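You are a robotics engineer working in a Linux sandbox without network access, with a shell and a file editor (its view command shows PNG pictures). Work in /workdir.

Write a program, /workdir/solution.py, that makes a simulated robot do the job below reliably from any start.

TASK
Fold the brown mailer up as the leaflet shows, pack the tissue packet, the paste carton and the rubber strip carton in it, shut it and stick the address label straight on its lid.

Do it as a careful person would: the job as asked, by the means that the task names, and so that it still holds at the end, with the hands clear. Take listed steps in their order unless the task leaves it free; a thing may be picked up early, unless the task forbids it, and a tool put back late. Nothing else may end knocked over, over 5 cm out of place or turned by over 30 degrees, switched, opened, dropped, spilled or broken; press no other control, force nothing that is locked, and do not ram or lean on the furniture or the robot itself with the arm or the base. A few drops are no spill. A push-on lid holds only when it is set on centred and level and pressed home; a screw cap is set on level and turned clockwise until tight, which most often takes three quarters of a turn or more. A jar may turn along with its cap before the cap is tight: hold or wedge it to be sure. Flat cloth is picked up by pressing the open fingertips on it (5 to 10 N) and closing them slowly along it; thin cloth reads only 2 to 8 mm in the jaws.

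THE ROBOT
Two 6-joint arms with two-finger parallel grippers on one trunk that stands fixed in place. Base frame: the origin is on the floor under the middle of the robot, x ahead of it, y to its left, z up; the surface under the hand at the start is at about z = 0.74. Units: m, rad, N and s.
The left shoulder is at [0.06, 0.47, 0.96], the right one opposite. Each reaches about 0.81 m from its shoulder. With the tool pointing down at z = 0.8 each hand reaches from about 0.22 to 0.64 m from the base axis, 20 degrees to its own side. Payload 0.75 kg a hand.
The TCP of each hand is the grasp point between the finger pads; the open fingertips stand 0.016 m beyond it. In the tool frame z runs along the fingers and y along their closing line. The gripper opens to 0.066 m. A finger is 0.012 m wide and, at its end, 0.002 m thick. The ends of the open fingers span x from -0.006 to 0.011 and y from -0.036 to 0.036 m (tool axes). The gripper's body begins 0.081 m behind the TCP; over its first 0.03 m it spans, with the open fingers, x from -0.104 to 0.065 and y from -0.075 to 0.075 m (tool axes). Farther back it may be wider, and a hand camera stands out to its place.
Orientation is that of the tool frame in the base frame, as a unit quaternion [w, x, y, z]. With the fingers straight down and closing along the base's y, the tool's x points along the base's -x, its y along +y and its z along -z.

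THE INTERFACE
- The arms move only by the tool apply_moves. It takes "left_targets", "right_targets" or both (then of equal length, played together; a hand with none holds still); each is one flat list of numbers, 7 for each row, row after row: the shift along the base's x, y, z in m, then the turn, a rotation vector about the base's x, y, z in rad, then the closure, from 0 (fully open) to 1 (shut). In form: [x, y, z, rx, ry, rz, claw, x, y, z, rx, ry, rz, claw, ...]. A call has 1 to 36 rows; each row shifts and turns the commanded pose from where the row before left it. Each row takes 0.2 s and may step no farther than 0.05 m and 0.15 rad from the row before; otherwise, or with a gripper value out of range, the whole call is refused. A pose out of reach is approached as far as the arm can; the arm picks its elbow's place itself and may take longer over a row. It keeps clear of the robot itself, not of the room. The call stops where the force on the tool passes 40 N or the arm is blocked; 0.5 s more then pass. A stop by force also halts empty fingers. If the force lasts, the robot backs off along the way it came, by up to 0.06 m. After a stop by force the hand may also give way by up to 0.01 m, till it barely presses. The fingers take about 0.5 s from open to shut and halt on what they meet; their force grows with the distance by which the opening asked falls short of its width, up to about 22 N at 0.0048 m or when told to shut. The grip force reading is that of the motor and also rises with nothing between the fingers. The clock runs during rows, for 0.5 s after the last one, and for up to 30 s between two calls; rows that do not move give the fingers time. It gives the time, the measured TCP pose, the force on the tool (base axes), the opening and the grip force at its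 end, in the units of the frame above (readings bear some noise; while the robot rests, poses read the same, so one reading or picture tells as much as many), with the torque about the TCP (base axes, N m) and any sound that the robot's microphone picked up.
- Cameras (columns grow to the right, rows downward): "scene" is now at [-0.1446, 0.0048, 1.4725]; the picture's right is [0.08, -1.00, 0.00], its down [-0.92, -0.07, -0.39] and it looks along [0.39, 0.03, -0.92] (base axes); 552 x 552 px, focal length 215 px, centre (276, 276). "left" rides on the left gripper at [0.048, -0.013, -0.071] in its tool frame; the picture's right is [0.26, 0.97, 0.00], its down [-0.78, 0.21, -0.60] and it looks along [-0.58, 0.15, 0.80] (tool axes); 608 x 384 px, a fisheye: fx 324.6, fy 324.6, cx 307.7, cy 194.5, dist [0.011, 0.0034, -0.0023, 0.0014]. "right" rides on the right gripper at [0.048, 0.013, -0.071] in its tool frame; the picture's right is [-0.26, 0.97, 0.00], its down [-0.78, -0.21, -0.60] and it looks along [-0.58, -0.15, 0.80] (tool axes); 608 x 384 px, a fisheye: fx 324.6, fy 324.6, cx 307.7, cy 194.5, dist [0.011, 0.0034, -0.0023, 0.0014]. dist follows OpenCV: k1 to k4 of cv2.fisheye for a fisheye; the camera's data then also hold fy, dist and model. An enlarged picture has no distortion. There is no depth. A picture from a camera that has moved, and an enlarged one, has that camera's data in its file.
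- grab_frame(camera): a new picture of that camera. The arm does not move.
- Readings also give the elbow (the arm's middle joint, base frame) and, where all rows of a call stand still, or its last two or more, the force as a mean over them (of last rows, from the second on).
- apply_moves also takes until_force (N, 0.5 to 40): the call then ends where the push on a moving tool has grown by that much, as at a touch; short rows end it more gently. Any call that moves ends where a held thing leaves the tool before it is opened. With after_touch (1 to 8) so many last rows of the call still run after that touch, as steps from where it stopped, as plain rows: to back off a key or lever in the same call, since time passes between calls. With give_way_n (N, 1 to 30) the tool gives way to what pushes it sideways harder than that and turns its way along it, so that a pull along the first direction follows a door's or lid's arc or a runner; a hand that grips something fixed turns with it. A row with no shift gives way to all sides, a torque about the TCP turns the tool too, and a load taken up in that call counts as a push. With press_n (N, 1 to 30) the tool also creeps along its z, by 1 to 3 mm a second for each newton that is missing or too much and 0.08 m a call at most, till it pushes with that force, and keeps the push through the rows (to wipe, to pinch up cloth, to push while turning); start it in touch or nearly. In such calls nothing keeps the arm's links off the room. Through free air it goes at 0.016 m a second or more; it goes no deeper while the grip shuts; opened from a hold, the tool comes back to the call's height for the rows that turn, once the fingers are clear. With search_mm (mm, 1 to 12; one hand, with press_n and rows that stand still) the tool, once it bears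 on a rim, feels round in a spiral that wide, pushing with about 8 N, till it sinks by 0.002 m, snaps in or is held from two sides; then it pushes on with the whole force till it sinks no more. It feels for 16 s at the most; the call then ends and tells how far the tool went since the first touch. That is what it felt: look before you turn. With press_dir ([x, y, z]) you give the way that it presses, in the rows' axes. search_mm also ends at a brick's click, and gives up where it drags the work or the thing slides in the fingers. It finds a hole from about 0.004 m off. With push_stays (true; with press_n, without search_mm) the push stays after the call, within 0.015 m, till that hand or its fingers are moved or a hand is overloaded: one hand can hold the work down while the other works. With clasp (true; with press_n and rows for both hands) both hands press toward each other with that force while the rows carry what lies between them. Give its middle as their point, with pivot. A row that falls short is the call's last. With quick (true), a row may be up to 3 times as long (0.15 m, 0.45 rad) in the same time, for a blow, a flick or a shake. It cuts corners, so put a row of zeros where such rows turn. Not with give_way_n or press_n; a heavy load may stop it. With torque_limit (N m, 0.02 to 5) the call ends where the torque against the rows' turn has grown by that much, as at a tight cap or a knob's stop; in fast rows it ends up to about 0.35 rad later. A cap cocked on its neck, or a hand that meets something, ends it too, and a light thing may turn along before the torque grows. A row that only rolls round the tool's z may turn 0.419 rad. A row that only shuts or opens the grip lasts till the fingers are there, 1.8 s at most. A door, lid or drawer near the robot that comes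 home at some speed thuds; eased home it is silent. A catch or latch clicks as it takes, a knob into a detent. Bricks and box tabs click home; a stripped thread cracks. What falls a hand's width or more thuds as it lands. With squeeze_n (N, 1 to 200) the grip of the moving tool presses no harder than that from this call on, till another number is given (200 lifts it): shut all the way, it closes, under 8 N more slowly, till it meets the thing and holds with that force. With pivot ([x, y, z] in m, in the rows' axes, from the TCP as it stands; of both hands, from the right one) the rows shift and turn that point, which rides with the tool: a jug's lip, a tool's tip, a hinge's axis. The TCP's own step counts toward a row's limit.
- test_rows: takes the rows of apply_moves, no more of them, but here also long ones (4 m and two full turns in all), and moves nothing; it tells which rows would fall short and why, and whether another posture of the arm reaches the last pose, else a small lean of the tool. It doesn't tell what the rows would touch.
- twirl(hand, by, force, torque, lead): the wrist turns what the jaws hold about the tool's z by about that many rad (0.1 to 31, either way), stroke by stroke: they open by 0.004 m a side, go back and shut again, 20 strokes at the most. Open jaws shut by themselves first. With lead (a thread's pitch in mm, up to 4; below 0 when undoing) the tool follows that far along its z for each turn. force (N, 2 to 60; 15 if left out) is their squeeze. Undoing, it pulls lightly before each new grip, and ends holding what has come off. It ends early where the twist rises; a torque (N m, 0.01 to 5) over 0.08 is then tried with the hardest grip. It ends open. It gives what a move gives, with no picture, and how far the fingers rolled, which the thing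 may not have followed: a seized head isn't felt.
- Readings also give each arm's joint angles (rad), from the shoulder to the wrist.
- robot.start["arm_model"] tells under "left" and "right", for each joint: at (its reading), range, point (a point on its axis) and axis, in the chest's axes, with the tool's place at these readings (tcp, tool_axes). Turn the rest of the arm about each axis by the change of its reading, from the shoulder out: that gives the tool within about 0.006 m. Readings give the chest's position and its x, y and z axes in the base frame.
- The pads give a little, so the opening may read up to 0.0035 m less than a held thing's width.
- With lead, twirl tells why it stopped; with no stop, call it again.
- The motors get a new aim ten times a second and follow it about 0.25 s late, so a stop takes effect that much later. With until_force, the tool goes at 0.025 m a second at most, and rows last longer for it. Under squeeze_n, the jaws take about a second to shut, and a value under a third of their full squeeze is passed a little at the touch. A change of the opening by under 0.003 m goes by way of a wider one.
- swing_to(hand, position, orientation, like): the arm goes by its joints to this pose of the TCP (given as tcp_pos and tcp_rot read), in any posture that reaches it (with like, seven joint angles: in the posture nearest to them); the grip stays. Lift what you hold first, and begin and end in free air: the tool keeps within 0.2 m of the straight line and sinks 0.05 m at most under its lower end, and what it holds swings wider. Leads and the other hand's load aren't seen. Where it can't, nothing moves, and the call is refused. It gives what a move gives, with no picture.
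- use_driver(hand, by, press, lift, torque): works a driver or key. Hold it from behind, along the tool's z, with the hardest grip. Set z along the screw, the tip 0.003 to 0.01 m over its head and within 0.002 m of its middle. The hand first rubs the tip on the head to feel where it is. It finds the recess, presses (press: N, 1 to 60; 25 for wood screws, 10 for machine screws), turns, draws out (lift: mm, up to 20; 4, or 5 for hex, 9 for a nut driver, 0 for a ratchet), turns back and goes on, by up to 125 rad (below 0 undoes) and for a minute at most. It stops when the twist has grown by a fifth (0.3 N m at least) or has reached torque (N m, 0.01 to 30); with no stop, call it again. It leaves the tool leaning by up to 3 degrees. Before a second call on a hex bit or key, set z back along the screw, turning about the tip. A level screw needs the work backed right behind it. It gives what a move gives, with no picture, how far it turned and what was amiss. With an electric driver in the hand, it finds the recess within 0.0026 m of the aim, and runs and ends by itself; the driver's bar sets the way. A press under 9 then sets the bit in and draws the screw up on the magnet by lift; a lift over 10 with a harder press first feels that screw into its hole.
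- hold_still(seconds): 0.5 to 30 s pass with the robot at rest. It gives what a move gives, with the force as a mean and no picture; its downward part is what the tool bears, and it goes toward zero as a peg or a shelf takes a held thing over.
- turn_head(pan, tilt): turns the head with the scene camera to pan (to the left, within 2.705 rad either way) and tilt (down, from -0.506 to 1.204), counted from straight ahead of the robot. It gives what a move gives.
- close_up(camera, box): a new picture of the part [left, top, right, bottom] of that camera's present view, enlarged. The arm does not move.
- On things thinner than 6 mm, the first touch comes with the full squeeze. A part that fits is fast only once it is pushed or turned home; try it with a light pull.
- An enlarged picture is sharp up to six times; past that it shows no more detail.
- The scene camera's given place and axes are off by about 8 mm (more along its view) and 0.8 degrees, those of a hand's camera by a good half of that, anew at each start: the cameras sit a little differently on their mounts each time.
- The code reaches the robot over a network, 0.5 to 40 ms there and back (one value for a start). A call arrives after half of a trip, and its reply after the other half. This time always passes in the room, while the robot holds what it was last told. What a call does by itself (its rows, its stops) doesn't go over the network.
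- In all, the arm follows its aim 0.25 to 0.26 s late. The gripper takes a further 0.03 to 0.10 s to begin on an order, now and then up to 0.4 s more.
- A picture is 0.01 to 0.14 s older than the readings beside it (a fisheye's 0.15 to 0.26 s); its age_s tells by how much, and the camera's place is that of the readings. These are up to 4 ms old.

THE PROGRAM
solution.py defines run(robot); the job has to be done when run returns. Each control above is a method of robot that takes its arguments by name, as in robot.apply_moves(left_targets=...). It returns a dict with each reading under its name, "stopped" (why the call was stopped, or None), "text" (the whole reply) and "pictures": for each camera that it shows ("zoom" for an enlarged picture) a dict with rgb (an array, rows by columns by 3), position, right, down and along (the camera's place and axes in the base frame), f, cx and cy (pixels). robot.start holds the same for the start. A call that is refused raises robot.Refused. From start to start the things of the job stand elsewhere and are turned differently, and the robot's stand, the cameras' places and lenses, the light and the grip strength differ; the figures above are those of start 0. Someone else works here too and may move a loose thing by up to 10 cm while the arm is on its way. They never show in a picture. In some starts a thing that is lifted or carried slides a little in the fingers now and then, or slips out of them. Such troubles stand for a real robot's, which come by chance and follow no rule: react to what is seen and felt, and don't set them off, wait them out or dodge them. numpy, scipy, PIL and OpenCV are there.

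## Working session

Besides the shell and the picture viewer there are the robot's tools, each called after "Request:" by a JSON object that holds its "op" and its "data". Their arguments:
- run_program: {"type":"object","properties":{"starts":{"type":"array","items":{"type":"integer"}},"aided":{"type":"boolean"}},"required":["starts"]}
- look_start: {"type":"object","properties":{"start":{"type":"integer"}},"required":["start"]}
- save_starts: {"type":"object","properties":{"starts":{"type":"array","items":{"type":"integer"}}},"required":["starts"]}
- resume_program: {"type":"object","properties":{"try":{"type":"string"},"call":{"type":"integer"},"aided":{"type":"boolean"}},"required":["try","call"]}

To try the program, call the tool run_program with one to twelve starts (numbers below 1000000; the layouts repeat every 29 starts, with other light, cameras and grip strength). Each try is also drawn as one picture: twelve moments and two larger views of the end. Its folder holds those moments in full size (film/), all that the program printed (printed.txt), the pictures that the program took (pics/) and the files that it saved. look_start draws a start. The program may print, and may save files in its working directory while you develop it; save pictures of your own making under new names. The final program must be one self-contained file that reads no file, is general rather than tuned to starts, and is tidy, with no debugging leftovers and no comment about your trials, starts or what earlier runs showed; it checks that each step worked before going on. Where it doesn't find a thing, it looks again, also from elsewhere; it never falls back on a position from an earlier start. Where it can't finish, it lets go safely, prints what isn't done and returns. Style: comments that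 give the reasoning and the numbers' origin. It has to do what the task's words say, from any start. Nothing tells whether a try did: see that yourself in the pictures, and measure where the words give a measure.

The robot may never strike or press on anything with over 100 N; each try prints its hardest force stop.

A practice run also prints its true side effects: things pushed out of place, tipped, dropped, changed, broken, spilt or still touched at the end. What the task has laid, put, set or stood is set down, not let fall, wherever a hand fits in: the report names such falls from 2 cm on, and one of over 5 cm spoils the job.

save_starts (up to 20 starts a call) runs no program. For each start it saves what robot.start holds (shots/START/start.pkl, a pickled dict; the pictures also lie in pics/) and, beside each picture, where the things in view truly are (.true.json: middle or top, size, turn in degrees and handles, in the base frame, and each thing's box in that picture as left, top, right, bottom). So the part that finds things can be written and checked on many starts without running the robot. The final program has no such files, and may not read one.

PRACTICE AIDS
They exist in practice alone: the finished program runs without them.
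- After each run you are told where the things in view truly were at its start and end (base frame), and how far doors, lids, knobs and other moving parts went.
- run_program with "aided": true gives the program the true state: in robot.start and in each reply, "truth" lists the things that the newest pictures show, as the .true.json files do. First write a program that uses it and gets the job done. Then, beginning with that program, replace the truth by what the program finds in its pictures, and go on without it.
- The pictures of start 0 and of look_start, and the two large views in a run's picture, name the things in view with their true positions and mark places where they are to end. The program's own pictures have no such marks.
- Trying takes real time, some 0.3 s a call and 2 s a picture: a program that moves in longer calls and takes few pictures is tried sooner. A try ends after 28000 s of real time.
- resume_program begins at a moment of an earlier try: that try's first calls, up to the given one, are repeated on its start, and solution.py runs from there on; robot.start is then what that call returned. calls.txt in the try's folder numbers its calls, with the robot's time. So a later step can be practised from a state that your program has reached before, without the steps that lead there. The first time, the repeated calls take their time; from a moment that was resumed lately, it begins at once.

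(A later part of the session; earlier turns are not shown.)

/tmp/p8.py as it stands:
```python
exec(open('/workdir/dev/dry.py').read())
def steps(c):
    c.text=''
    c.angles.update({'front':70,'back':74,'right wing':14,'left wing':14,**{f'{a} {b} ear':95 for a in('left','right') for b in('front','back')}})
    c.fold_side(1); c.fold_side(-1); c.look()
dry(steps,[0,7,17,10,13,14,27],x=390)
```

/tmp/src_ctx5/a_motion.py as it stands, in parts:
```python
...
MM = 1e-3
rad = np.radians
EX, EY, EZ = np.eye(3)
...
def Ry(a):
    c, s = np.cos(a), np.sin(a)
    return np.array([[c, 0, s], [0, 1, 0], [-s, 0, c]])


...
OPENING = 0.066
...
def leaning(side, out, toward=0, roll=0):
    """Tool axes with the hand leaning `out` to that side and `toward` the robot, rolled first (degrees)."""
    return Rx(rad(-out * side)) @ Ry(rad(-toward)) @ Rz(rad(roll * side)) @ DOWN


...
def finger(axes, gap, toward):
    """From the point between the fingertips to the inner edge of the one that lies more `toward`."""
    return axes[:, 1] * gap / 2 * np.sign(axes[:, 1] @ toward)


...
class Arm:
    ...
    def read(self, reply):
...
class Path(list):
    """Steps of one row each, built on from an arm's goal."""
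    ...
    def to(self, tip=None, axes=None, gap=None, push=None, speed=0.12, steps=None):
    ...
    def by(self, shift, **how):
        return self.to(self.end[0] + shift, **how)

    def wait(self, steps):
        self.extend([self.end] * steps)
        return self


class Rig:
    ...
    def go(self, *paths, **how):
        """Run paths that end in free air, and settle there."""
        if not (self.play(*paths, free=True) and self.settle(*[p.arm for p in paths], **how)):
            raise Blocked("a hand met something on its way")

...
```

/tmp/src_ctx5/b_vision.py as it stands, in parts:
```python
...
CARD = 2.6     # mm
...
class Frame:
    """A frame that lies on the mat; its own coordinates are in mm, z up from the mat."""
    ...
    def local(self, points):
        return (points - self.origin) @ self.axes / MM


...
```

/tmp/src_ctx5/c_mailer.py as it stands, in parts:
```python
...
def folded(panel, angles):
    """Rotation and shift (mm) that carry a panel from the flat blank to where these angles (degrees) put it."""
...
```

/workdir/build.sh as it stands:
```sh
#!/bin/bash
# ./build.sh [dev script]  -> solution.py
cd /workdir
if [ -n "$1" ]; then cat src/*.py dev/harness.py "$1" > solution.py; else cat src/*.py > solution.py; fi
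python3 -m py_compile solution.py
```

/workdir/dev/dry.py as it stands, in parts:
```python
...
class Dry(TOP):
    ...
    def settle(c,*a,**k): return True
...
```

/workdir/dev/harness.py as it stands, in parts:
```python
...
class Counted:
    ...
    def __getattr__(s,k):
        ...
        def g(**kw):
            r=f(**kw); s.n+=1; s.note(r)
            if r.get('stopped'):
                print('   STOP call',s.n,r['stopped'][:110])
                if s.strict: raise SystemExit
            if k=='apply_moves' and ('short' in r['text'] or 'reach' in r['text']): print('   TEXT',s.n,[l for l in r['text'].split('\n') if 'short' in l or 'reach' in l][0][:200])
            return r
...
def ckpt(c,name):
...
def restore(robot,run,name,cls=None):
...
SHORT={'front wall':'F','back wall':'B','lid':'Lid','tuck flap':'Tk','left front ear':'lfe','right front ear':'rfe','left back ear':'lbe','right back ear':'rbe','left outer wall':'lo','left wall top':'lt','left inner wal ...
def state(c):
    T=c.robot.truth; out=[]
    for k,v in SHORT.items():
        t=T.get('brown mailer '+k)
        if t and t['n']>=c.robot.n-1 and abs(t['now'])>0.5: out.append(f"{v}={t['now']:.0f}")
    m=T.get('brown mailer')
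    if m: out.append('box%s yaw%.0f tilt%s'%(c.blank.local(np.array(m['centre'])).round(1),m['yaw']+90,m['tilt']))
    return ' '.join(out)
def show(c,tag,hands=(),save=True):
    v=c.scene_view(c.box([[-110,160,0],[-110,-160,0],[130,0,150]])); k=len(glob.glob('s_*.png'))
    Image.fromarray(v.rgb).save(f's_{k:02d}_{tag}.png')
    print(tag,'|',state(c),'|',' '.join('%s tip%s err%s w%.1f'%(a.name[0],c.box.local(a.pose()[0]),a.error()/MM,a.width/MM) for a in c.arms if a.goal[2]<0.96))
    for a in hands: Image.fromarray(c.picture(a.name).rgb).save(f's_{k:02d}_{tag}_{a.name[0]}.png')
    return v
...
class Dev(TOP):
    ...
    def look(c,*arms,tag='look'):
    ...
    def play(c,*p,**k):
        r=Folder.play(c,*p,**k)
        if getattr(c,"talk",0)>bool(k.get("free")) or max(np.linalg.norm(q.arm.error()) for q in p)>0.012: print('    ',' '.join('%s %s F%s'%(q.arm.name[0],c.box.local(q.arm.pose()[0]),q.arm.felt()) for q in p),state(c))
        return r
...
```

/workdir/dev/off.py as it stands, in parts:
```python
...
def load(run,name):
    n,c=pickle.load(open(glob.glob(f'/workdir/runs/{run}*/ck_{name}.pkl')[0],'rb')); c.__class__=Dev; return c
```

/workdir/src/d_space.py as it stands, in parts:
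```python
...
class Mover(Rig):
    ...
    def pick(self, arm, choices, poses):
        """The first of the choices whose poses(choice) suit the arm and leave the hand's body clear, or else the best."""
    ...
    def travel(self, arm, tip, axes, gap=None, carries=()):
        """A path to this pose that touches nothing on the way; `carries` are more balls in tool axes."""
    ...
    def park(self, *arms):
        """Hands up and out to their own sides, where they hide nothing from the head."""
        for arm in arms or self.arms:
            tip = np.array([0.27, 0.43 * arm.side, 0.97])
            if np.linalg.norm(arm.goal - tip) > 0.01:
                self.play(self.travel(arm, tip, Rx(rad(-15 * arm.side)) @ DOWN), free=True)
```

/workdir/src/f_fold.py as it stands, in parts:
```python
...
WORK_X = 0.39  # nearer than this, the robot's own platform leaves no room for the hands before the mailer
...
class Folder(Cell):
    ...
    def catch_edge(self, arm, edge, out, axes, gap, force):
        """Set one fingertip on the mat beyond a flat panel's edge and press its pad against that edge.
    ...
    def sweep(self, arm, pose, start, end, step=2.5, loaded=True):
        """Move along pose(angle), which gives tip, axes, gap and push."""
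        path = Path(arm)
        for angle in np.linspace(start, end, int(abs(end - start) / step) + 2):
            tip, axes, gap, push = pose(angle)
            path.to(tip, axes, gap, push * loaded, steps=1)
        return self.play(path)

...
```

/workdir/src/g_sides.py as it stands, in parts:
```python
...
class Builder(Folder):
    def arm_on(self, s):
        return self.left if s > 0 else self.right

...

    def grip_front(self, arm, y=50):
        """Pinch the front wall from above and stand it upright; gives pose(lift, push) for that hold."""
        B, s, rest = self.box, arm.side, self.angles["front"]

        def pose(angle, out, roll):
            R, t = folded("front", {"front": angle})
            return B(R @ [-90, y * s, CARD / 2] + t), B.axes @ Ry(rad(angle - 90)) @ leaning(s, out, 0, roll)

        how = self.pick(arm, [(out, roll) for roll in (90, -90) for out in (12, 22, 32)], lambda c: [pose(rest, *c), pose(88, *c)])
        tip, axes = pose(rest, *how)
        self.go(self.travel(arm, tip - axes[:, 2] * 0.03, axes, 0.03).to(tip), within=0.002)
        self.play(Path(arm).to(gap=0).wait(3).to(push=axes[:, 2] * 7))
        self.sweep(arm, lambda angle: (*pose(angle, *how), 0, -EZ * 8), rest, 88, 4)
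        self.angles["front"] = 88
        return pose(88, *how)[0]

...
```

View /workdir/runs/059_start14/s_01_ears.png

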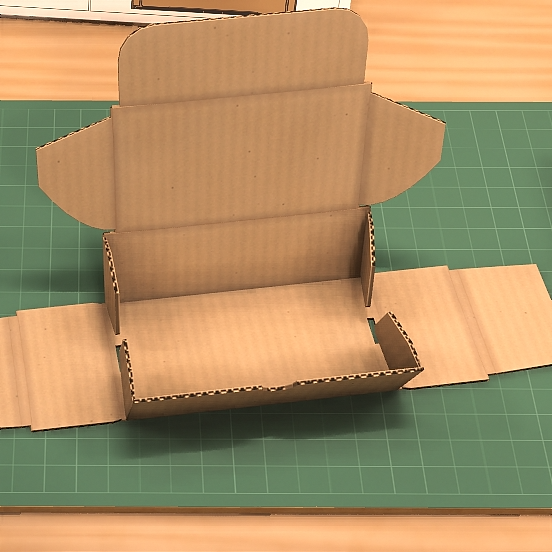

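```bash
cd /workdir; python3 - <<'E'
import re
s=open('src/g_sides.py').read()
i=s.index('    def grip_front')
s=s[:i]+'''    def grip_front(self, arm, y=45):
        """Pinch the front wall from above, stand it upright, and press its crease on the mat."""
        B, s, rest = self.box, arm.side, self.angles["front"]

        def pose(angle, out, roll):
            R, t = folded("front", {"front": angle})
            return B(R @ [-90, y * s, CARD / 2] + t), B.axes @ Ry(rad(angle - 90)) @ leaning(s, out, 0, roll)

        how = self.pick(arm, [(out, 90) for out in (28, 22, 34, 15)], lambda c: [pose(rest, *c), pose(88, *c)])
        tip, axes = pose(rest, *how)
        self.go(self.travel(arm, tip - axes[:, 2] * 0.03, axes, 0.03).to(tip), within=0.002)
        self.play(Path(arm).to(gap=0).wait(3).to(push=-EZ * 5))
        self.sweep(arm, lambda angle: (*pose(angle, *how), 0, -EZ * 7), rest, 88, 4)
        self.angles["front"] = 88

    def roll_side(self, s):
        """In one stroke, lift the side flap by its end, stand it up, roll it over the ears and pinch it home."""
        B, hand = self.box, self.arm_on(s)
        outer, top, inner = (f"{hand.name} {part}" for part in ("outer", "top", "inner"))

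        def touch(turned):
            # Up to 90 the outer wall rises; what comes after is shared by the two creases at its top.
            over = max(0, turned - 90)
            R, t = folded(inner, {outer: min(turned, 90), top: over / 2, inner: over / 2})
            y = np.interp(turned, [0, 8, 30, 60, 90], [213.7, 211, 206, 196, 194])
            force = np.interp(turned, [0, 10, 90, 100, 240, 270], [0, 1, 1, 2.3, 2.3, 0])
            return R @ [np.interp(turned, [40, 180], [-24, 0]), y * s, 0] + t, R @ [0, -s * np.interp(turned, [20, 45], [4.5, 0]), force]

        def pose(turned, gap, out, which, roll, toward):
            # `which` finger bears on the flap: 1 the outer, -1 the inner.
            axes = B.axes @ leaning(s, out, np.interp(turned, [15, 110], [0, toward]), roll)
            at, push = touch(turned)
            return B(at) - finger(axes, gap, EY * s * which), axes, gap, B.axes @ push

        def pinch(turned, *how):
            out = np.interp(turned, [185, 255], [10, 0])
            return pose(turned, max(0, 95.5 - touch(turned)[0][1] * s) / np.cos(rad(out)) * MM, out, -1, *how)

        lift = lambda turned, *how: pose(turned, np.interp(turned, [60, 160], [OPENING, 0.035]), np.interp(turned, [90, 180], [7, 12]), 1, *how)
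        how = self.pick(hand, [(180, 15), (0, 30), (0, 36), (180, 20)],
                        lambda c: [lift(turned, *c) for turned in (0, 45, 90, 135, 185)] + [pinch(turned, *c) for turned in (185, 270)])
        self.catch_edge(hand, np.array([-24, 213.7 * s, 0]), EY * s, lift(0, *how)[1], OPENING, 4.5)
        for a, b, step in ((0, 15, 1), (15, 45, 2), (45, 90, 4), (90, 135, 5), (135, 185, 5)):
            self.sweep(hand, lambda turned: lift(turned, *how), a, b, step)
        # The inner finger takes over, and the outer one steps over the wall's top to back it.
        path = Path(hand)
        for gap, out in ((0, 12), (0, -10), (0.06, -10), (0.06, 10)):
            path.to(*pose(185, gap, out, -1, *how), speed=0.06)
        self.play(path.to(*pinch(185, *how), speed=0.04))
        for a, b in ((185, 215), (215, 245), (245, 268)):
            self.sweep(hand, lambda turned: pinch(turned, *how), a, b, 4)
        self.play(Path(hand).to(gap=0).wait(5))
        print(self.text[-300:])
        self.angles.update({outer: 90, top: 90, inner: 90})
        self.play(Path(hand).to(gap=0.03).wait(2).by(-hand.goal_axes[:, 2] * 0.055), free=True)

    def fold_side(self, s):
        holder = self.arm_on(-s)
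        self.grip_front(holder)
        self.roll_side(s)
        self.play(Path(holder).to(push=0).to(gap=0.03).wait(2).by(-holder.goal_axes[:, 2] * 0.035), free=True)
        self.park(self.arm_on(s), holder)
'''
open('src/g_sides.py','w').write(s)
E
time python3 /tmp/p8.py 2>&1 | grep -v '^$' | cut -c1-900
```

```text
0 149s grip_front:1161 r ease=0.28 q[ 1.1  0.5  1.9 -0.3  0.3  2.9] x220; grip_front:1162 r ease=0.28 q[ 1.1  0.5  1.9 -0.3  0.3  2.9] x220; grip_front:1163 r ease=0.28 q[ 1.1  0.5  1.9 -0.3  0.3  2.9] x220; roll_side:1194 l rail/eye=4 ; roll_side:1199 l rail/eye=-3 ; catch_edge:945 r rail/feeder=5 ; catch_edge:947 r rail/feeder=5 ; roll_side:1199 r rail/eye=7 
7 148s grip_front:1161 r ease=0.22 q[ 1.   0.5  2.  -0.3  0.2  2.8] x220; grip_front:1162 r ease=0.22 q[ 1.   0.5  2.  -0.3  0.2  2.8] x220; grip_front:1163 r ease=0.22 q[ 1.   0.5  2.  -0.3  0.2  2.8] x220; roll_side:1194 l rail/eye=4 ; roll_side:1199 l rail/eye=-3 ; catch_edge:945 r rail/feeder=5 ; catch_edge:947 r rail/feeder=5 ; roll_side:1199 r rail/eye=7 
17 149s grip_front:1161 r ease=0.2 q[0.8 0.3 2.3 2.1 0.2 0.2] x214; grip_front:1162 r ease=0.22 q[0.8 0.4 2.3 2.3 0.2 0. ] x223; grip_front:1163 r ease=0.22 q[0.8 0.4 2.3 2.3 0.2 0. ] x223; roll_side:1199 l ease=0.3 q[-1.1  1.1  0.6  0.3  1.5  2. ] x256; catch_edge:945 r rail/feeder=5 ; catch_edge:947 r rail/feeder=5 ; roll_side:1199 r rail/eye=7 
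10 156s grip_front:1161 r ease=0.27 q[ 1.1  0.6  1.6 -0.2  0.3  2.8] x221; grip_front:1162 r ease=0.27 q[ 1.1  0.6  1.6 -0.2  0.3  2.8] x221; grip_front:1163 r ease=0.27 q[ 1.1  0.6  1.6 -0.2  0.3  2.8] x221; roll_side:1199 l rail/eye=7 ; roll_side:1199 r ease=0.23 q[ 1.1  1.1  0.5 -0.3  1.5 -2. ] x256; roll_side:1199 r REACH=-1 [  0.  -51.9  62.2]; roll_side:1199 r rail/eye=7 
13 149s grip_front:1161 r ease=0.2 q[ 1.   0.4  2.  -0.3  0.2  2.8] x220; grip_front:1162 r ease=0.2 q[ 1.   0.4  2.  -0.3  0.2  2.8] x220; grip_front:1163 r ease=0.2 q[ 1.   0.4  2.  -0.3  0.2  2.8] x220; roll_side:1194 l rail/eye=4 ; roll_side:1199 l rail/eye=-3 ; roll_side:1199 r rail/eye=7 
14 141s grip_front:1161 r ease=0.28 q[0.7 0.2 2.4 2.1 0.3 0.2] x215; grip_front:1162 r ease=0.3 q[ 0.7  0.3  2.4  2.3  0.3 -0. ] x224; grip_front:1163 r ease=0.3 q[ 0.7  0.3  2.4  2.3  0.3 -0. ] x224; roll_side:1199 l ease=0.21 q[-1.1  1.1  0.5  0.3  1.5  2. ] x257; roll_side:1199 l REACH=-1 [ 0.  51.9 62.2]
27 146s grip_front:1161 r ease=0.27 q[ 1.1  0.6  1.7 -0.3  0.4  2.9] x210; grip_front:1162 r ease=0.27 q[ 1.1  0.6  1.6 -0.3  0.4  2.9] x220; grip_front:1163 r ease=0.27 q[ 1.1  0.6  1.6 -0.3  0.4  2.9] x220; roll_side:1194 l rail/eye=4 ; roll_side:1199 l rail/eye=-3 ; roll_side:1199 r ease=0.22 q[ 1.1  1.1  0.5 -0.3  1.5 -2. ] x256; roll_side:1199 r rail/eye=7 
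real	0m22.965s
user	0m22.560s
sys	0m0.125s
```

```bash
cd /workdir; python3 - <<'E'
s=open('src/g_sides.py').read()
i=s.index('    def grip_front'); j=s.index('    def roll_side')
s=s[:i]+'''    def grip_front(self, arm, y=48):
        """Pinch the front wall from above, which stands it upright, and press its crease on the mat."""
        B, s = self.box, arm.side
        tip = B(-49, y * s, 44)
        axes = self.pick(arm, [B.axes @ leaning(s, out, 2, 90) for out in (34, 28, 40, 22)], lambda R: [(tip, R)])
        back = B.axes @ EX * MM * min(0, self.angles["front"] - 88) * 0.4
        self.go(self.travel(arm, tip + back - axes[:, 2] * 0.03, axes, 0.045).to(tip + back), within=0.002)
        self.play(Path(arm).to(gap=0.003, speed=0.06, steps=5).to(gap=0).wait(2).to(tip, push=-EZ * 7, steps=4))
        self.angles["front"] = 88

'''+s[j:]
s=s.replace('''        for gap, out in ((0, 12), (0, -10), (0.06, -10), (0.06, 10)):
            path.to(*pose(185, gap, out, -1, *how), speed=0.06)
''','''        for turned, gap, out in ((185, 0, 12), (162, 0, 5), (162, 0.06, 5), (185, 0.06, 10)):
            path.to(*pose(turned, gap, out, -1, *how), speed=0.06)
''')
open('src/g_sides.py','w').write(s)
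E
time python3 /tmp/p8.py 2>&1 | grep -v '^$' | cut -c1-700
```

```text
0 143s catch_edge:945 r rail/feeder=5 ; catch_edge:947 r rail/feeder=5 
7 143s catch_edge:945 r rail/feeder=5 ; catch_edge:947 r rail/feeder=5 
17 144s catch_edge:945 r rail/feeder=5 ; catch_edge:947 r rail/feeder=5 
10 144s 
13 143s 
14 141s 
27 140s 
real	0m20.502s
user	0m20.579s
sys	0m0.052s
```

```bash
cd /workdir; cat > dev/e1.py <<'E'
def run(robot):
    c=restore(robot,'059_start14','ears',Dev); c.talk=2
    for s in (-1,1):
        c.fold_side(s); c.look(tag='side'); show(c,'side'); ckpt(c,'side%d'%s)
E
./build.sh dev/e1.py
```

```text
(no output)
```

Request:
{"op": "resume_program", "data": {"try": "059_start14", "call": 154, "aided": true}}

```text
start 14: the program ran to its end; ended at 581 s after 54 calls; force stops 0; side effects: none; picture: runs/060_start14/film.png
truly, at the start (base frame, m): brown mailer middle [0.391, -0.117, 0.75], turned -90.0 degrees; tissue packet middle [0.559, 0.278, 0.757], turned 71.0 degrees; brown mailer inside top [0.395, -0.117, 0.752], turned -90.0 degrees; paste carton middle [0.428, 0.303, 0.758], turned -174.0 degrees; rubber strip carton middle [0.442, 0.24, 0.757], turned 36.0 degrees; address label middle [0.461, -0.437, 0.824], turned -90.0 degrees; brown mailer front wall middle [0.314, -0.116, 0.75], turned to 0.0 degrees (shut 90.0, open 0.0); brown mailer right front ear middle [0.315, -0.227, 0.75], turned to -0.0 degrees (shut 90.0, open 0.0); brown mailer right outer wall middle [0.39, -0.239, 0.75], turned to 0.0 degrees (shut 90.0, open 0.0); brown mailer left front ear middle [0.316, -0.006, 0.75], turned to -0.0 degrees (shut 90.0, open 0.0); brown mailer left inner wall middle [0.392, 0.069, 0.75], turned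 to -0.0 degrees (shut 90.0, open 0.0); brown mailer back wall middle [0.467, -0.117, 0.75], turned to -0.0 degrees (shut 90.0, open 0.0); packing board middle [0.463, -0.117, 0.744], turned -90.0 degrees; brown mailer right wall top middle [0.39, -0.272, 0.75], turned to -0.0 degrees (shut 90.0, open 0.0); brown mailer left wall top middle [0.392, 0.038, 0.75], turned to -0.0 degrees (shut 90.0, open 0.0); brown mailer left outer wall middle [0.391, 0.006, 0.75], turned to 0.0 degrees (shut 90.0, open 0.0)
truly, at the end (base frame, m): brown mailer middle [0.406, -0.115, 0.75], turned -84.0 degrees; tissue packet middle [0.56, 0.278, 0.757], turned 71.0 degrees; brown mailer inside top [0.41, -0.114, 0.752], turned -84.0 degrees; paste carton middle [0.428, 0.303, 0.758], turned -174.0 degrees; rubber strip carton middle [0.443, 0.24, 0.757], turned 36.0 degrees; address label middle [0.462, -0.437, 0.824], turned -90.0 degrees; brown mailer right inner wall middle [0.426, -0.299, 0.756], turned to 13.2 degrees (shut 90.0, open 0.0); label feeder middle [0.522, -0.438, 0.786], turned -90.0 degrees; brown mailer right wall top middle [0.423, -0.269, 0.751], turned to -1.3 degrees (shut 90.0, open 0.0); brown mailer right front ear middle [0.385, -0.207, 0.781], turned to 91.2 degrees (shut 90.0, open 0.0); brown mailer right lid wing middle [0.487, -0.208, 0.852], turned to 21.0 degrees (shut 90.0, open 0.0); brown mailer right outer wall middle [0.419, -0.236, 0.751], turned to 0.2 degrees (shut 90.0, open 0.0); brown mailer right back ear middle [0.451, -0.196, 0.783], turned to 100.4 degrees (shut 90.0, open 0.0); brown mailer front wall middle [0.355, -0.12, 0.779], turned to 82.0 degrees (shut 90.0, open 0.0); brown mailer tuck flap middle [0.503, -0.104, 0.918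], turned to 0.1 degrees (shut 90.0, open 0.0); brown mailer lid middle [0.483, -0.106, 0.85], turned to -0.7 degrees (shut 90.0, open 0.0)
truly, parts that move: brown mailer front wall turns from 90 (shut) to 0 (open) degrees: 0 at the start, 0 to 90.2 on the way, 82 at the end; brown mailer right front ear turns from 90 (shut) to 0 (open) degrees: -0 at the start, -1 to 172 on the way, 91.2 at the end; brown mailer right outer wall turns from 90 (shut) to 0 (open) degrees: 0 at the start, 0 to 0.2 on the way, 0.2 at the end; brown mailer left front ear turns from 90 (shut) to 0 (open) degrees: -0 at the start, -8.8 to 157 on the way, 90.8 at the end; brown mailer left inner wall turns from 90 (shut) to 0 (open) degrees: -0 at the start, -0.1 to 8.9 on the way, -0.1 at the end; brown mailer back wall turns from 90 (shut) to 0 (open) degrees: -0 at the start, -0 to 80.5 on the way, 73.7 at the end; brown mailer right wall top turns from 90 (shut) to 0 (open) degrees: -0 at the start, -1.4 to 13.7 on the way, -1.3 at the end; brown mailer left wall top turns from 90 (shut) to 0 (open) degrees: -0 at the start, -0.3 to 9.4 on the way, -0.3 at the end
 lfe=92 rfe=91 lbe=92 rbe=100 rt=-1 box[8.7 1.8 1. ] yaw6 tilt0
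     l [-24.9 176.3   1.2] F[-0.2 -1.8 -2.3] F=90 lfe=92 rfe=91 lbe=92 rbe=100 rt=-1 box[8.7 1.8 1. ] yaw6 tilt0
     l [-24.8 176.3   0.8] F[ 1.2 -4.5 -3.9] F=90 lfe=92 rfe=91 lbe=92 rbe=100 rt=-1 box[8.7 1.8 1. ] yaw6 tilt0
     l [-25.  170.7  33.5] F[-0.8 -1.2  2.1] F=90 lfe=92 rfe=91 lbe=92 rbe=100 lo=7 lt=9 li=9 rt=-1 box[8.7 1.8 1. ] yaw6 tilt0
     l [-24.3 135.4  82.7] F[ 1.1 -1.1 -0.9] F=90 lfe=92 rfe=91 lbe=92 rbe=100 rt=-1 lw=1 box[8.7 1.8 1. ] yaw6 tilt0
     l [-17.5  65.9 106.5] F[-0.6  1.   1.4] F=90 B=74 Lid=-1 lfe=92 rfe=91 lbe=92 rbe=100 rt=-1 lw=1 box[8.7 1.8 1. ] yaw6 tilt0
     l [-10.6  43.4  91.5] F[-0.   0.2 -0.1] F=90 B=74 Lid=-1 lfe=92 rfe=91 lbe=92 rbe=100 rt=-1 lw=1 box[8.7 1.8 1. ] yaw6 tilt0
     l [-1.2 38.2 56.3] F[-0.7  1.4  1.4] F=90 B=74 Lid=-1 lfe=92 rfe=91 lbe=92 rbe=100 rt=-1 lw=1 box[8.7 1.8 1. ] yaw6 tilt0
     l [-1.4 76.4 49.7] F[-0.7  1.1  0.9] F=90 B=74 Lid=-1 lfe=92 rfe=91 lbe=92 rbe=100 lw=1 box[8.7 1.8 1. ] yaw6 tilt0
     l [ 0.2 80.5 34.8] F[-0.7  1.3  1. ] F=90 B=74 lfe=92 rfe=91 lbe=92 rbe=100 lw=1 box[8.7 1.8 1. ] yaw6 tilt0
     l [ 1.5 86.5 25.3] F[-0.8  1.   0.8] F=90 B=74 lfe=92 rfe=91 lbe=92 rbe=100 lw=1 box[9.7 2.8 1. ] yaw6 tilt0
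     l [-0.5 90.2 19.5] F[ 1.9 -2.3 -1.5] F=90 lfe=90 rfe=91 lbe=92 rbe=100 lw=1 box[9.7 2.8 1. ] yaw6 tilt0
     l [-1.4 87.2 19.5] F[-2.4  4.3  3. ] F=89 lfe=89 rfe=91 lbe=92 rbe=100 lw=1 box[8.7 2.8 2. ] yaw6 tilt0
 angles: [0.527, 0.414, 0.0, 2.08, 1.018, 0.613, 1.169]
right_elbow: [0.2082, -0.3817, 1.2099]
left joints allow a turn about the tool's z of: [1.047, -5.061]
chest position: [-0.0002, 0.0001, 0.9599]
chest axes: [[1.0, 0.0, 0.0002], [0.0, 1.0, 0.0], [-0.0002, 0.0, 1.0]]
head pan, tilt: [0.0, 0.948]
     l [-13.4  91.4  74.9] F[-0.9  0.8  1.9] F=89 lfe=91 rfe=91 lbe=92 rbe=100 rt=-1 lw=1 box[8.7 2.8 1. ] yaw6 tilt0
     r [-47.5 -67.5  74. ] F[ 0.1  1.4 -0.6] F=82 lfe=91 rfe=91 lbe=92 rbe=100 rt=-1 lw=1 box[9.7 2.8 1. ] yaw6 tilt0
     l [-80.2 555.7 223.4] F[ 0.7  0.7 -2.2] F=82 B=74 Lid=-1 lfe=91 rfe=91 lbe=92 rbe=100 rt=-1 ri=13 lw=1 rw=21 box[9.7 2.8 1. ] yaw6 tilt0
     r [-171.6 -297.8  223.1] F[ 1.2  0.4 -2.7] F=82 B=74 Lid=-1 rfe=91 rbe=100 rt=-1 ri=13 rw=21 box[9.7 2.8 1. ] yaw6 tilt0
side rw=21 F=82 B=74 Lid=-1 lfe=91 lbe=92 rfe=91 rbe=100 rt=-1 ri=13 [9.7 2.8 1. ] yaw6 tilt0
side | F=82 Lid=-1 rfe=91 rbe=100 rt=-1 ri=13 rw=21 box[9.7 2.8 1. ] yaw6 tilt0 | 
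CKPT side1 call 208 t=581.1
```

```bash
cd /workdir; cut -c1-170 runs/060_start14/printed.txt | sed 's/lfe=9[0-9] //; s/lbe=9[0-9] //; s/rbe=10[01] //' | head -50
```

```text
     l [-59.7  46.2  39.5] F[0.4 1.5 1.4] F=68 B=74 Lid=-1 rfe=101 lw=1 rw=21 box[9.6 5.8 1. ] yaw7 tilt0
     l [-58.   48.4  41.3] F[-1.   2.4  2. ] F=68 B=74 rfe=101 lw=1 box[9.6 5.8 1. ] yaw7 tilt0
     l [-56.9  47.4  45.6] F[-0.8  1.4  0.4] F=68 B=74 rfe=101 lw=1 box[9.6 5.8 1. ] yaw7 tilt0
     l [-51.7  47.6  48.1] F[ 2.  -1.4 -9.5] F=89 B=74 Lid=-1 rfe=101 lw=1 box[3.7 3.6 1. ] yaw6 tilt0
    route right 3 0.0s
     r [ -26.5 -188.3    7.6] F[-0.3  0.   2.7] F=90 B=74 Lid=-1 rfe=101 lw=1 box[3.7 3.6 1. ] yaw6 tilt0
     r [ -23.9 -185.8   10.3] F[ 1.8  0.6 -2.3] F=90 rfe=101 box[4.7 3.7 1. ] yaw6 tilt0
     r [ -23.3 -186.5   10.5] F[-1.2 -0.5  1.3] F=90 rfe=101 box[4.7 3.7 1. ] yaw6 tilt0
     r [ -24.9 -187.9    3.3] F[-0.1 -0.1 -2.5] F=90 rfe=101 box[4.7 3.7 1. ] yaw6 tilt0
     r [ -24.1 -185.5    3. ] F[-1.   7.3 -3.6] F=90 rfe=101 box[4.7 3.7 1. ] yaw6 tilt0
     r [ -24.8 -185.4    3.3] F[-1.3  4.1 -2. ] F=90 rfe=101 box[4.7 3.7 1. ] yaw6 tilt0
     r [ -23.5 -177.    35. ] F[-1.2  6.7 -0.4] F=90 rfe=101 rt=14 ri=17 box[4.7 3.7 1. ] yaw6 tilt0
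     r [ -24.1 -135.2   82.2] F[ 0.6 -0.7  0.3] F=90 rfe=101 rt=-1 ri=13 rw=21 box[4.7 3.7 2. ] yaw6 tilt0
     r [-18.3 -65.3 104.2] F[3.9 1.3 0.1] F=90 B=74 Lid=-1 rfe=101 rt=-1 ri=13 rw=21 box[5.7 2.7 2. ] yaw6 tilt0
     r [-13.5 -43.1  88.9] F[ 5.8  3.4 -1.2] F=90 B=74 Lid=-1 rfe=101 rw=21 box[5.7 2.7 2. ] yaw6 tilt0
     r [ -2.2 -37.2  59.6] F[-2.7 -1.4  0.2] F=90 B=74 Lid=-1 rfe=101 rw=21 box[5.7 2.7 2. ] yaw6 tilt0
     r [ -6.2 -77.   50.1] F[ 6.9  4.5 -3.2] F=89 B=74 Lid=-1 rfe=101 rt=-1 rw=21 box[5.7 2.7 2. ] yaw6 tilt0
     r [ -4.3 -80.   33.2] F[ 5.7  3.3 -2.3] F=89 B=74 rfe=101 rt=-1 rw=21 box[5.7 2.7 2. ] yaw6 tilt0
     r [ -3.5 -86.4  22.8] F[ 7.9  4.  -2.9] F=89 B=74 rfe=101 rt=-1 rw=21 box[5.7 2.7 2. ] yaw6 tilt0
     r [ -2.6 -89.4  22.4] F[ 8.5  4.4 -3.8] F=89 B=74 rfe=101 rt=-1 ri=13 rw=21 box[5.7 1.7 1. ] yaw6 tilt0
     r [ -2.1 -89.4  22.7] F[ 4.7  2.1 -2.4] F=88 rfe=94 rbe=96 rt=-1 ri=13 rw=21 box[5.7 1.7 1. ] yaw6 tilt0
0.827, 0.452, 0.0, 2.131, -1.438, 0.379, 2.033]
right_elbow: [0.1862, -0.3348, 1.2007]
right joints allow a turn about the tool's z of: [1.047, -5.061]
chest position: [-0.0004, 0.0002, 0.9599]
chest axes: [[1.0, 0.0, 0.0003], [0.0, 1.0, -0.0001], [-0.0003, 0.0001, 1.0]]
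head pan, tilt: [0.0, 0.948]
     r [-34.2 -88.1  67.6] F[ 9.5  4.4 -4. ] F=88 rfe=91 rt=-1 ri=13 rw=21 box[6.7 1.7 1. ] yaw6 tilt0
     l [-51.   67.6  72.7] F[-0.2  0.9  0.4] F=82 rfe=91 rt=-1 rw=21 box[6.7 1.7 1. ] yaw6 tilt0
    route right 3 0.0s
     r [-178.4 -303.3  220.6] F[-1.5  4.  -0.2] F=82 B=74 Lid=-1 rfe=91 rt=-1 lw=1 rw=21 box[6.7 1.7 1. ] yaw6 tilt0
     l [-77.7 555.5 222. ] F[ 3.1  0.2 -0. ] F=82 B=74 Lid=-1 rfe=91 rt=-1 ri=13 lw=1 rw=21 box[6.7 1.7 1. ] yaw6 tilt0
side rw=21 F=82 B=74 Lid=-1 lw=1 rfe=91 rt=-1 ri=13 [6.7 1.7 1. ] yaw6 tilt0
side | F=82 Lid=-1 rfe=91 rt=-1 ri=13 rw=21 box[6.7 1.7 1. ] yaw6 tilt0 | 
CKPT side-1 call 181 t=500.4
     r [-57.6 -47.9  39.2] F[-0.2 -3.6  4. ] F=82 B=74 Lid=-1 rfe=91 rt=-1 ri=13 rw=21 box[6.7 1.7 1. ] yaw6 tilt0
     r [-50.1 -48.6  44.7] F[0.4 2.2 0.6] F=82 B=74 Lid=-1 rfe=91 rt=-1 ri=13 rw=21 box[6.7 1.7 1. ] yaw6 tilt0
     r [-47.6 -48.2  45.3] F[ 1.   2.  -9.4] F=90 B=74 Lid=-1 rfe=91 rt=-1 ri=13 rw=21 box[7.7 0.7 1. ] yaw6 tilt0
     l [-21.3 188.2   6.3] F[-1.1 -0.9  0.8] F=90 B=74 Lid=-1 rfe=91 rt=-1 ri=13 rw=21 box[7.7 1.7 1. ] yaw6 tilt0
     l [-24.1 188.2   8.4] F[-0.4  0.5  1.3] F=90 B=74 rfe=91 rt=-1 box[7.7 1.7 1. ] yaw6 tilt0
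     l [-23.6 186.8  11.1] F[-0.3  0.5  0.1] F=90 B=74 rfe=91 rt=-1 box[7.7 1.7 1. ] yaw6 tilt0
     l [-25.4 188.1   0.9] F[-0.3  0.7 -1. ] F=90 B=74 rfe=91 rt=-1 box[7.7 1.7 1. ] yaw6 tilt0
     l [-24.3 179.3   0.8] F[ 1.  -4.1 -4.4] F=90 B=74 rfe=91 rt=-1 box[8.7 1.8 1. ] yaw6 tilt0
     l [-24.9 176.3   1.2] F[-0.2 -1.8 -2.3] F=90 rfe=91 rt=-1 box[8.7 1.8 1. ] yaw6 tilt0
     l [-24.8 176.3   0.8] F[ 1.2 -4.5 -3.9] F=90 rfe=91 rt=-1 box[8.7 1.8 1. ] yaw6 tilt0
     l [-25.  170.7  33.5] F[-0.8 -1.2  2.1] F=90 rfe=91 lo=7 lt=9 li=9 rt=-1 box[8.7 1.8 1. ] yaw6 tilt0
     l [-24.3 135.4  82.7] F[ 1.1 -1.1 -0.9] F=90 rfe=91 rt=-1 lw=1 box[8.7 1.8 1. ] yaw6 tilt0
     l [-17.5  65.9 106.5] F[-0.6  1.   1.4] F=90 B=74 Lid=-1 rfe=91 rt=-1 lw=1 box[8.7 1.8 1. ] yaw6 tilt0
     l [-10.6  43.4  91.5] F[-0.   0.2 -0.1] F=90 B=74 Lid=-1 rfe=91 rt=-1 lw=1 box[8.7 1.8 1. ] yaw6 tilt0
     l [-1.2 38.2 56.3] F[-0.7  1.4  1.4] F=90 B=74 Lid=-1 rfe=91 rt=-1 lw=1 box[8.7 1.8 1. ] yaw6 tilt0
```

```bash
cd /workdir; ls shots | tr '\n' ' '; python3 - <<'E'
import json,glob,numpy as np,cv2
img=np.full((760,900,3),255,np.uint8)
P=lambda x,y:(int(600-y*1.2),int(420-x*1.2))
rows=[]
for s in range(29):
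    fs=glob.glob(f'/workdir/shots/{s}/pics/*.true.json')
    T={}
    for f in fs:
        d=json.load(open(f)); d=d if isinstance(d,list) else d.get('things',d)
        for t in d: T[t['name']]=t
    if 'brown mailer' not in T: print(s,'none'); continue
    m=np.array(T['brown mailer']['centre'][:2]); carry=max(0,390-m[0]*1000); o=[]
    for n,col in(('tissue packet',(0,180,220)),('paste carton',(0,160,0)),('rubber strip carton',(0,0,220))):
        if n not in T: o.append('   --   '); continue
        t=T[n]; c=(np.array(t['centre'][:2])-m)*1000; a=np.radians(t['yaw']); sz=np.array(t['size'][:2])*1000
        R=np.array([[np.cos(a),-np.sin(a)],[np.sin(a),np.cos(a)]]); pts=c+np.array([[1,1],[1,-1],[-1,-1],[-1,1]])*sz/2@R.T
        cv2.polylines(img,[np.array([P(*p) for p in pts])],True,col,1)
        o.append('(%4.0f,%4.0f,%4.0f)'%(*c,t['yaw']))
    f=T.get('label feeder'); l=T.get('address label')
    print(s,'carry %3.0f'%carry,'y %4.0f'%(m[1]*1000),*o, None if l is None else ((np.array(l['centre'][:2])-m)*1000).round(), None if l is None else l['yaw'])
cv2.polylines(img,[np.array([P(*p) for p in [(-48,214),(48,214),(48,133),(190,131),(250,70),(250,-70),(48,-133),(48,-214),(-48,-214),(-48,-133),(-104,-133),(-104,133),(-48,133)]])],True,(0,0,0),2)
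cv2.imwrite('/workdir/my/a.png',img)
E
```

```text
0 1 10 11 12 13 14 15 16 17 18 19 2 20 21 22 23 24 25 26 27 28 3 4 5 6 7 8 9 0 carry 146 y   14 ( 221, 340, -59) ( 189, 228,   9) ( 124, 405, 106) [  70. -320.] -90.0
1 carry  49 y  -78 (  95, 331,  22) ( 123, 195, -34) ( 219, 332,  76) [  75. -319.] -89.0
2 carry   0 y  -25 ( 239, 337,  42) ( 134, 365, 124) (   5, 357,  -1) [  72. -320.] -90.0
3 carry  42 y   25 ( 105, 238,   4) (  79, 363, 147) ( -26, 277, 105) [  73. -320.] -90.0
4 carry  50 y  -71 ( 200, 322,  44) ( 167, 216, -14) ( -22, 382,  48) [  67. -321.] -91.0
5 carry  53 y  -53 (  18, 353, -66) (  -5, 263,   1) ( 224, 351,-103) [  73. -320.] -90.0
6 carry   5 y  -28 ( 160, 211, 180) ( -31, 306, 120) (   5, 392, -22) [  68. -321.] -91.0
7 carry 108 y  -14 ( 160, 244, -15) (  94, 378, 138) (  58, 264,  94) [  71. -320.] -90.0
8 carry   4 y    7 ( 180, 277,  43) ( -24, 383, -48) ( -66, 254,  66) [  74. -320.] -90.0
9 carry   0 y  -25 ( 208, 388,  77) (  20, 277, -56) ( -95, 281,-172) [  72. -320.] -90.0
10 carry  50 y   85 ( 159, 252, 123) ( -34, 389,   6) (  70, 295,  12) [  70. -320.] -90.0
11 carry   7 y   26 ( 159, 424,-112) ( 196, 285,-102) (   0, 399,  90) [  75. -319.] -89.0
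12 carry   0 y  -25 ( 180, 322,  11) (  50, 420,  84) ( 139, 229,  20) [  73. -320.] -90.0
13 carry  49 y  -26 (  72, 299, 120) ( -39, 405,-155) ( 190, 177, -98) [  70. -320.] -90.0
14 carry   0 y -117 ( 168, 395,  71) (  37, 420,-174) (  51, 357,  36) [  70. -320.] -90.0
15 carry   4 y -110 ( 190, 323,  97) ( -66, 240,-178) (  28, 313, -75) [  75. -320.] -90.0
16 carry   7 y  -99 ( 220, 205, 106) ( 189, 321,  50) ( -68, 327,-164) [  74. -320.] -90.0
17 carry 101 y  -71 ( 207, 318,-124) (  51, 395,-169) (  -3, 278,-138) [  74. -320.] -90.0
18 carry  92 y   25 (  64, 409, 128) ( 188, 177, 145) ( 105, 185,-101) [  72. -320.] -90.0
19 carry  53 y  -43 ( 140, 419,-168) (  -9, 308,-174) ( 195, 202, 165) [  77. -319.] -89.0
20 carry  45 y   38 ( 197, 249,  82) ( 185, 367,-179) ( -37, 365, -24) [  72. -320.] -90.0
21 carry  45 y  -30 ( 139, 429,  36) (   5, 403, 174) ( 195, 221,  76) [  75. -320.] -90.0
22 carry   0 y  -25 ( -54, 324,-121) ( 191, 392, -53) ( 201, 200, -54) [  72. -320.] -90.0
23 carry   0 y   35 ( 125, 383, -74) ( 226, 160, -72) ( -85, 260, -99) [  71. -320.] -90.0
24 carry  56 y   36 ( 182, 309,  29) ( 134, 401, -35) ( -26, 366, -66) [  74. -319.] -90.0
25 carry  53 y  -49 ( 148, 209,  96) (  40, 405,  49) ( -41, 396, 175) [  66. -321.] -91.0
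26 carry  92 y  -25 ( 181, 354, -66) (   7, 414, 112) ( 212, 203, -19) [  72. -320.] -90.0
27 carry   1 y   76 ( 215, 312,  16) ( -42, 273,  10) ( -34, 356,  22) [  75. -319.] -90.0
28 carry  54 y   67 ( 204, 320, -78) ( -12, 287, -11) ( 131, 226,-129) [  68. -321.] -91.0
```

View /workdir/my/a.png

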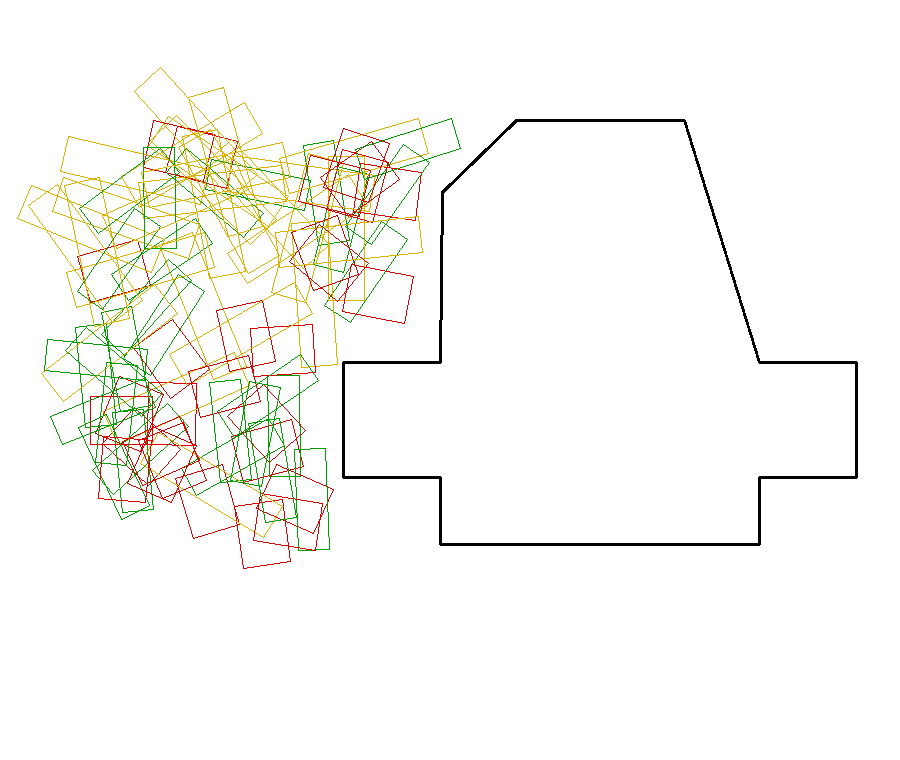

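```bash
cd /workdir
python3 - <<'E'
s=open('src/g_sides.py').read()
i=s.index('    def grip_front')
s=s[:i]+'''    def grip_front(self, arm, y=48):
        """Pinch the front wall from above, which stands it upright, and press its crease on the mat."""
        B, s = self.box, arm.side
        tip = B(-48, y * s, 44)
        axes = self.pick(arm, [B.axes @ leaning(s, out, 0, 90) for out in (34, 28, 40, 22)], lambda R: [(tip, R)])
        back = B.axes @ EX * MM * min(0, self.angles["front"] - 88) * 0.4
        self.go(self.travel(arm, tip + back - axes[:, 2] * 0.03, axes, 0.045).to(tip + back), within=0.002)
        self.play(Path(arm).to(gap=0.003, speed=0.06, steps=5).to(gap=0).wait(2).to(tip, push=-EZ * 7, steps=4))
        self.angles["front"] = 90
        # The wall is now where the fingers are.
        arm.goal = arm.pose()[0]
        self.box = Frame(*B(B.local(arm.goal)[0] + 47.5, 0, 0)[:2], B.yaw)

    def roll_side(self, s, holder, to):
        """In one stroke, lift the side flap by its end, stand it up, roll it over the ears and pinch it home.

        The holder first lifts the mailer, so that a finger gets under the flap, and sets it down at `to`.
        """
        held, held_axes = to(self.box.local(holder.goal)), to.axes @ self.box.axes.T @ holder.goal_axes
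        self.play(Path(holder).to(push=0).by(EZ * 0.033, speed=0.05).to(held + EZ * 0.033, held_axes, speed=0.05), free=True)
        self.settle(holder, within=0.002)
        B, hand = to, self.arm_on(s)
        self.box = to
        outer, top, inner = (f"{hand.name} {part}" for part in ("outer", "top", "inner"))

        def touch(turned):
            # Up to 90 the outer wall rises; what comes after is shared by the two creases at its top.
            over = max(0, turned - 90)
            R, t = folded(inner, {outer: min(turned, 90), top: over / 2, inner: over / 2})
            return (R @ [np.interp(turned, [40, 180], [-24, 0]), np.interp(turned, [9, 90], [202, 194]) * s, 0] + t,
                    R @ EZ * np.interp(turned, [90, 100, 240, 270], [1, 2.3, 2.3, 0]))

        def pose(turned, gap, out, which, roll, toward):
            # `which` finger bears on the flap: 1 the outer, -1 the inner.
            axes = B.axes @ leaning(s, out, np.interp(turned, [15, 110], [0, toward]), roll)
            at, push = touch(turned)
            return B(at) - finger(axes, gap, EY * s * which), axes, gap, B.axes @ push

        def lift(turned, *how):
            return pose(turned, np.interp(turned, [60, 160], [OPENING, 0.035]), np.interp(turned, [15, 60], [20, 11]), 1, *how)

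        def pinch(turned, *how):
            out = np.interp(turned, [185, 255], [10, 0])
            return pose(turned, max(0, 95.5 - touch(turned)[0][1] * s) / np.cos(rad(out)) * MM, out, -1, *how)

        how = self.pick(hand, [(180, 15), (0, 30), (0, 36), (180, 20)],
                        lambda c: [lift(turned, *c) for turned in (9, 45, 90, 135, 185)] + [pinch(turned, *c) for turned in (185, 270)])
        tip, axes = lift(9, *how)[:2]
        beside = lambda out, up: tip + B.axes @ [0, out * s * MM, up * MM]
        self.go(self.travel(hand, beside(22, 45), axes, OPENING).to(beside(21, 12), speed=0.06).to(beside(14, 0), speed=0.04), within=0.002)
        self.play(Path(hand).to(tip, steps=6), Path(holder).wait(2).to(held, steps=6).to(push=-EZ * 7))
        for a, b in ((9, 45), (45, 90), (90, 135), (135, 185)):
            self.sweep(hand, lambda turned: lift(turned, *how), a, b, 4)
        # The inner finger takes over, and the outer one steps over the wall's top to back it.
        path = Path(hand)
        for turned, gap, out in ((185, 0, 12), (162, 0, 5), (162, 0.06, 5), (185, 0.06, 10)):
            self.play(Path(hand).to(*pose(turned, gap, out, -1, *how), speed=0.06))
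        self.play(Path(hand).to(*pinch(185, *how), speed=0.04))
        for a, b in ((185, 215), (215, 245), (245, 268)):
            self.sweep(hand, lambda turned: pinch(turned, *how), a, b, 4)
        self.play(Path(hand).to(gap=0).wait(5))
        self.angles.update({outer: 90, top: 90, inner: 90})
        self.play(Path(hand).to(gap=0.03).wait(2).by(-hand.goal_axes[:, 2] * 0.055), free=True)

    def fold_side(self, s):
        holder = self.arm_on(-s)
        self.grip_front(holder)
        # With the left flap out of the way, the mailer can be set farther from the feeder.
        y = self.box.origin[1] if s > 0 else self.blank.origin[1] + np.clip(0.06 - self.blank.origin[1], 0, 0.045)
        self.roll_side(s, holder, Frame(WORK_X + 0.005, y))
        self.play(Path(holder).to(push=0).to(gap=0.03).wait(2).by(-holder.goal_axes[:, 2] * 0.035), free=True)
        self.park(self.arm_on(s), holder)
'''
open('src/g_sides.py','w').write(s)
s=open('dev/harness.py').read()
s=s.replace("""            if k=='apply_moves' and (""","""            for l in r.get('text','').split('\\n'):
                if 'sound' in l.lower() or 'click' in l.lower(): print('   SOUND',s.n,l[:150])
            if k=='apply_moves' and (""")
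s=s.replace("if t and t['n']>=c.robot.n-1 and abs(t['now'])>0.5: out.append","if t and t['n']>=c.robot.n-1 and abs(t['now']-SEEN.get(k,0))>1.5: SEEN[k]=t['now']; out.append")
s=s.replace("def state(c):","SEEN={}\ndef state(c):")
open('dev/harness.py','w').write(s)
E
sed -i 's/\[0,7,17,10,13,14,27\]/[0,17,10,14,27]/' /tmp/p8.py; time python3 /tmp/p8.py 2>&1 | grep -v '^$' | cut -c1-600
cat > dev/e1.py <<'E'
def run(robot):
    c=restore(robot,'059_start14','ears',Dev); c.talk=2
    for s in (1,-1):
        c.fold_side(s); c.look(tag='side'); show(c,'side'); ckpt(c,'side%d'%s)
        if c.angles[c.arm_on(s).name+' outer']<80: break
E
./build.sh dev/e1.py
```

```text
0 138s 
17 137s 
10 140s 
14 138s 
27 136s 
real	0m14.163s
user	0m14.154s
sys	0m0.098s
```

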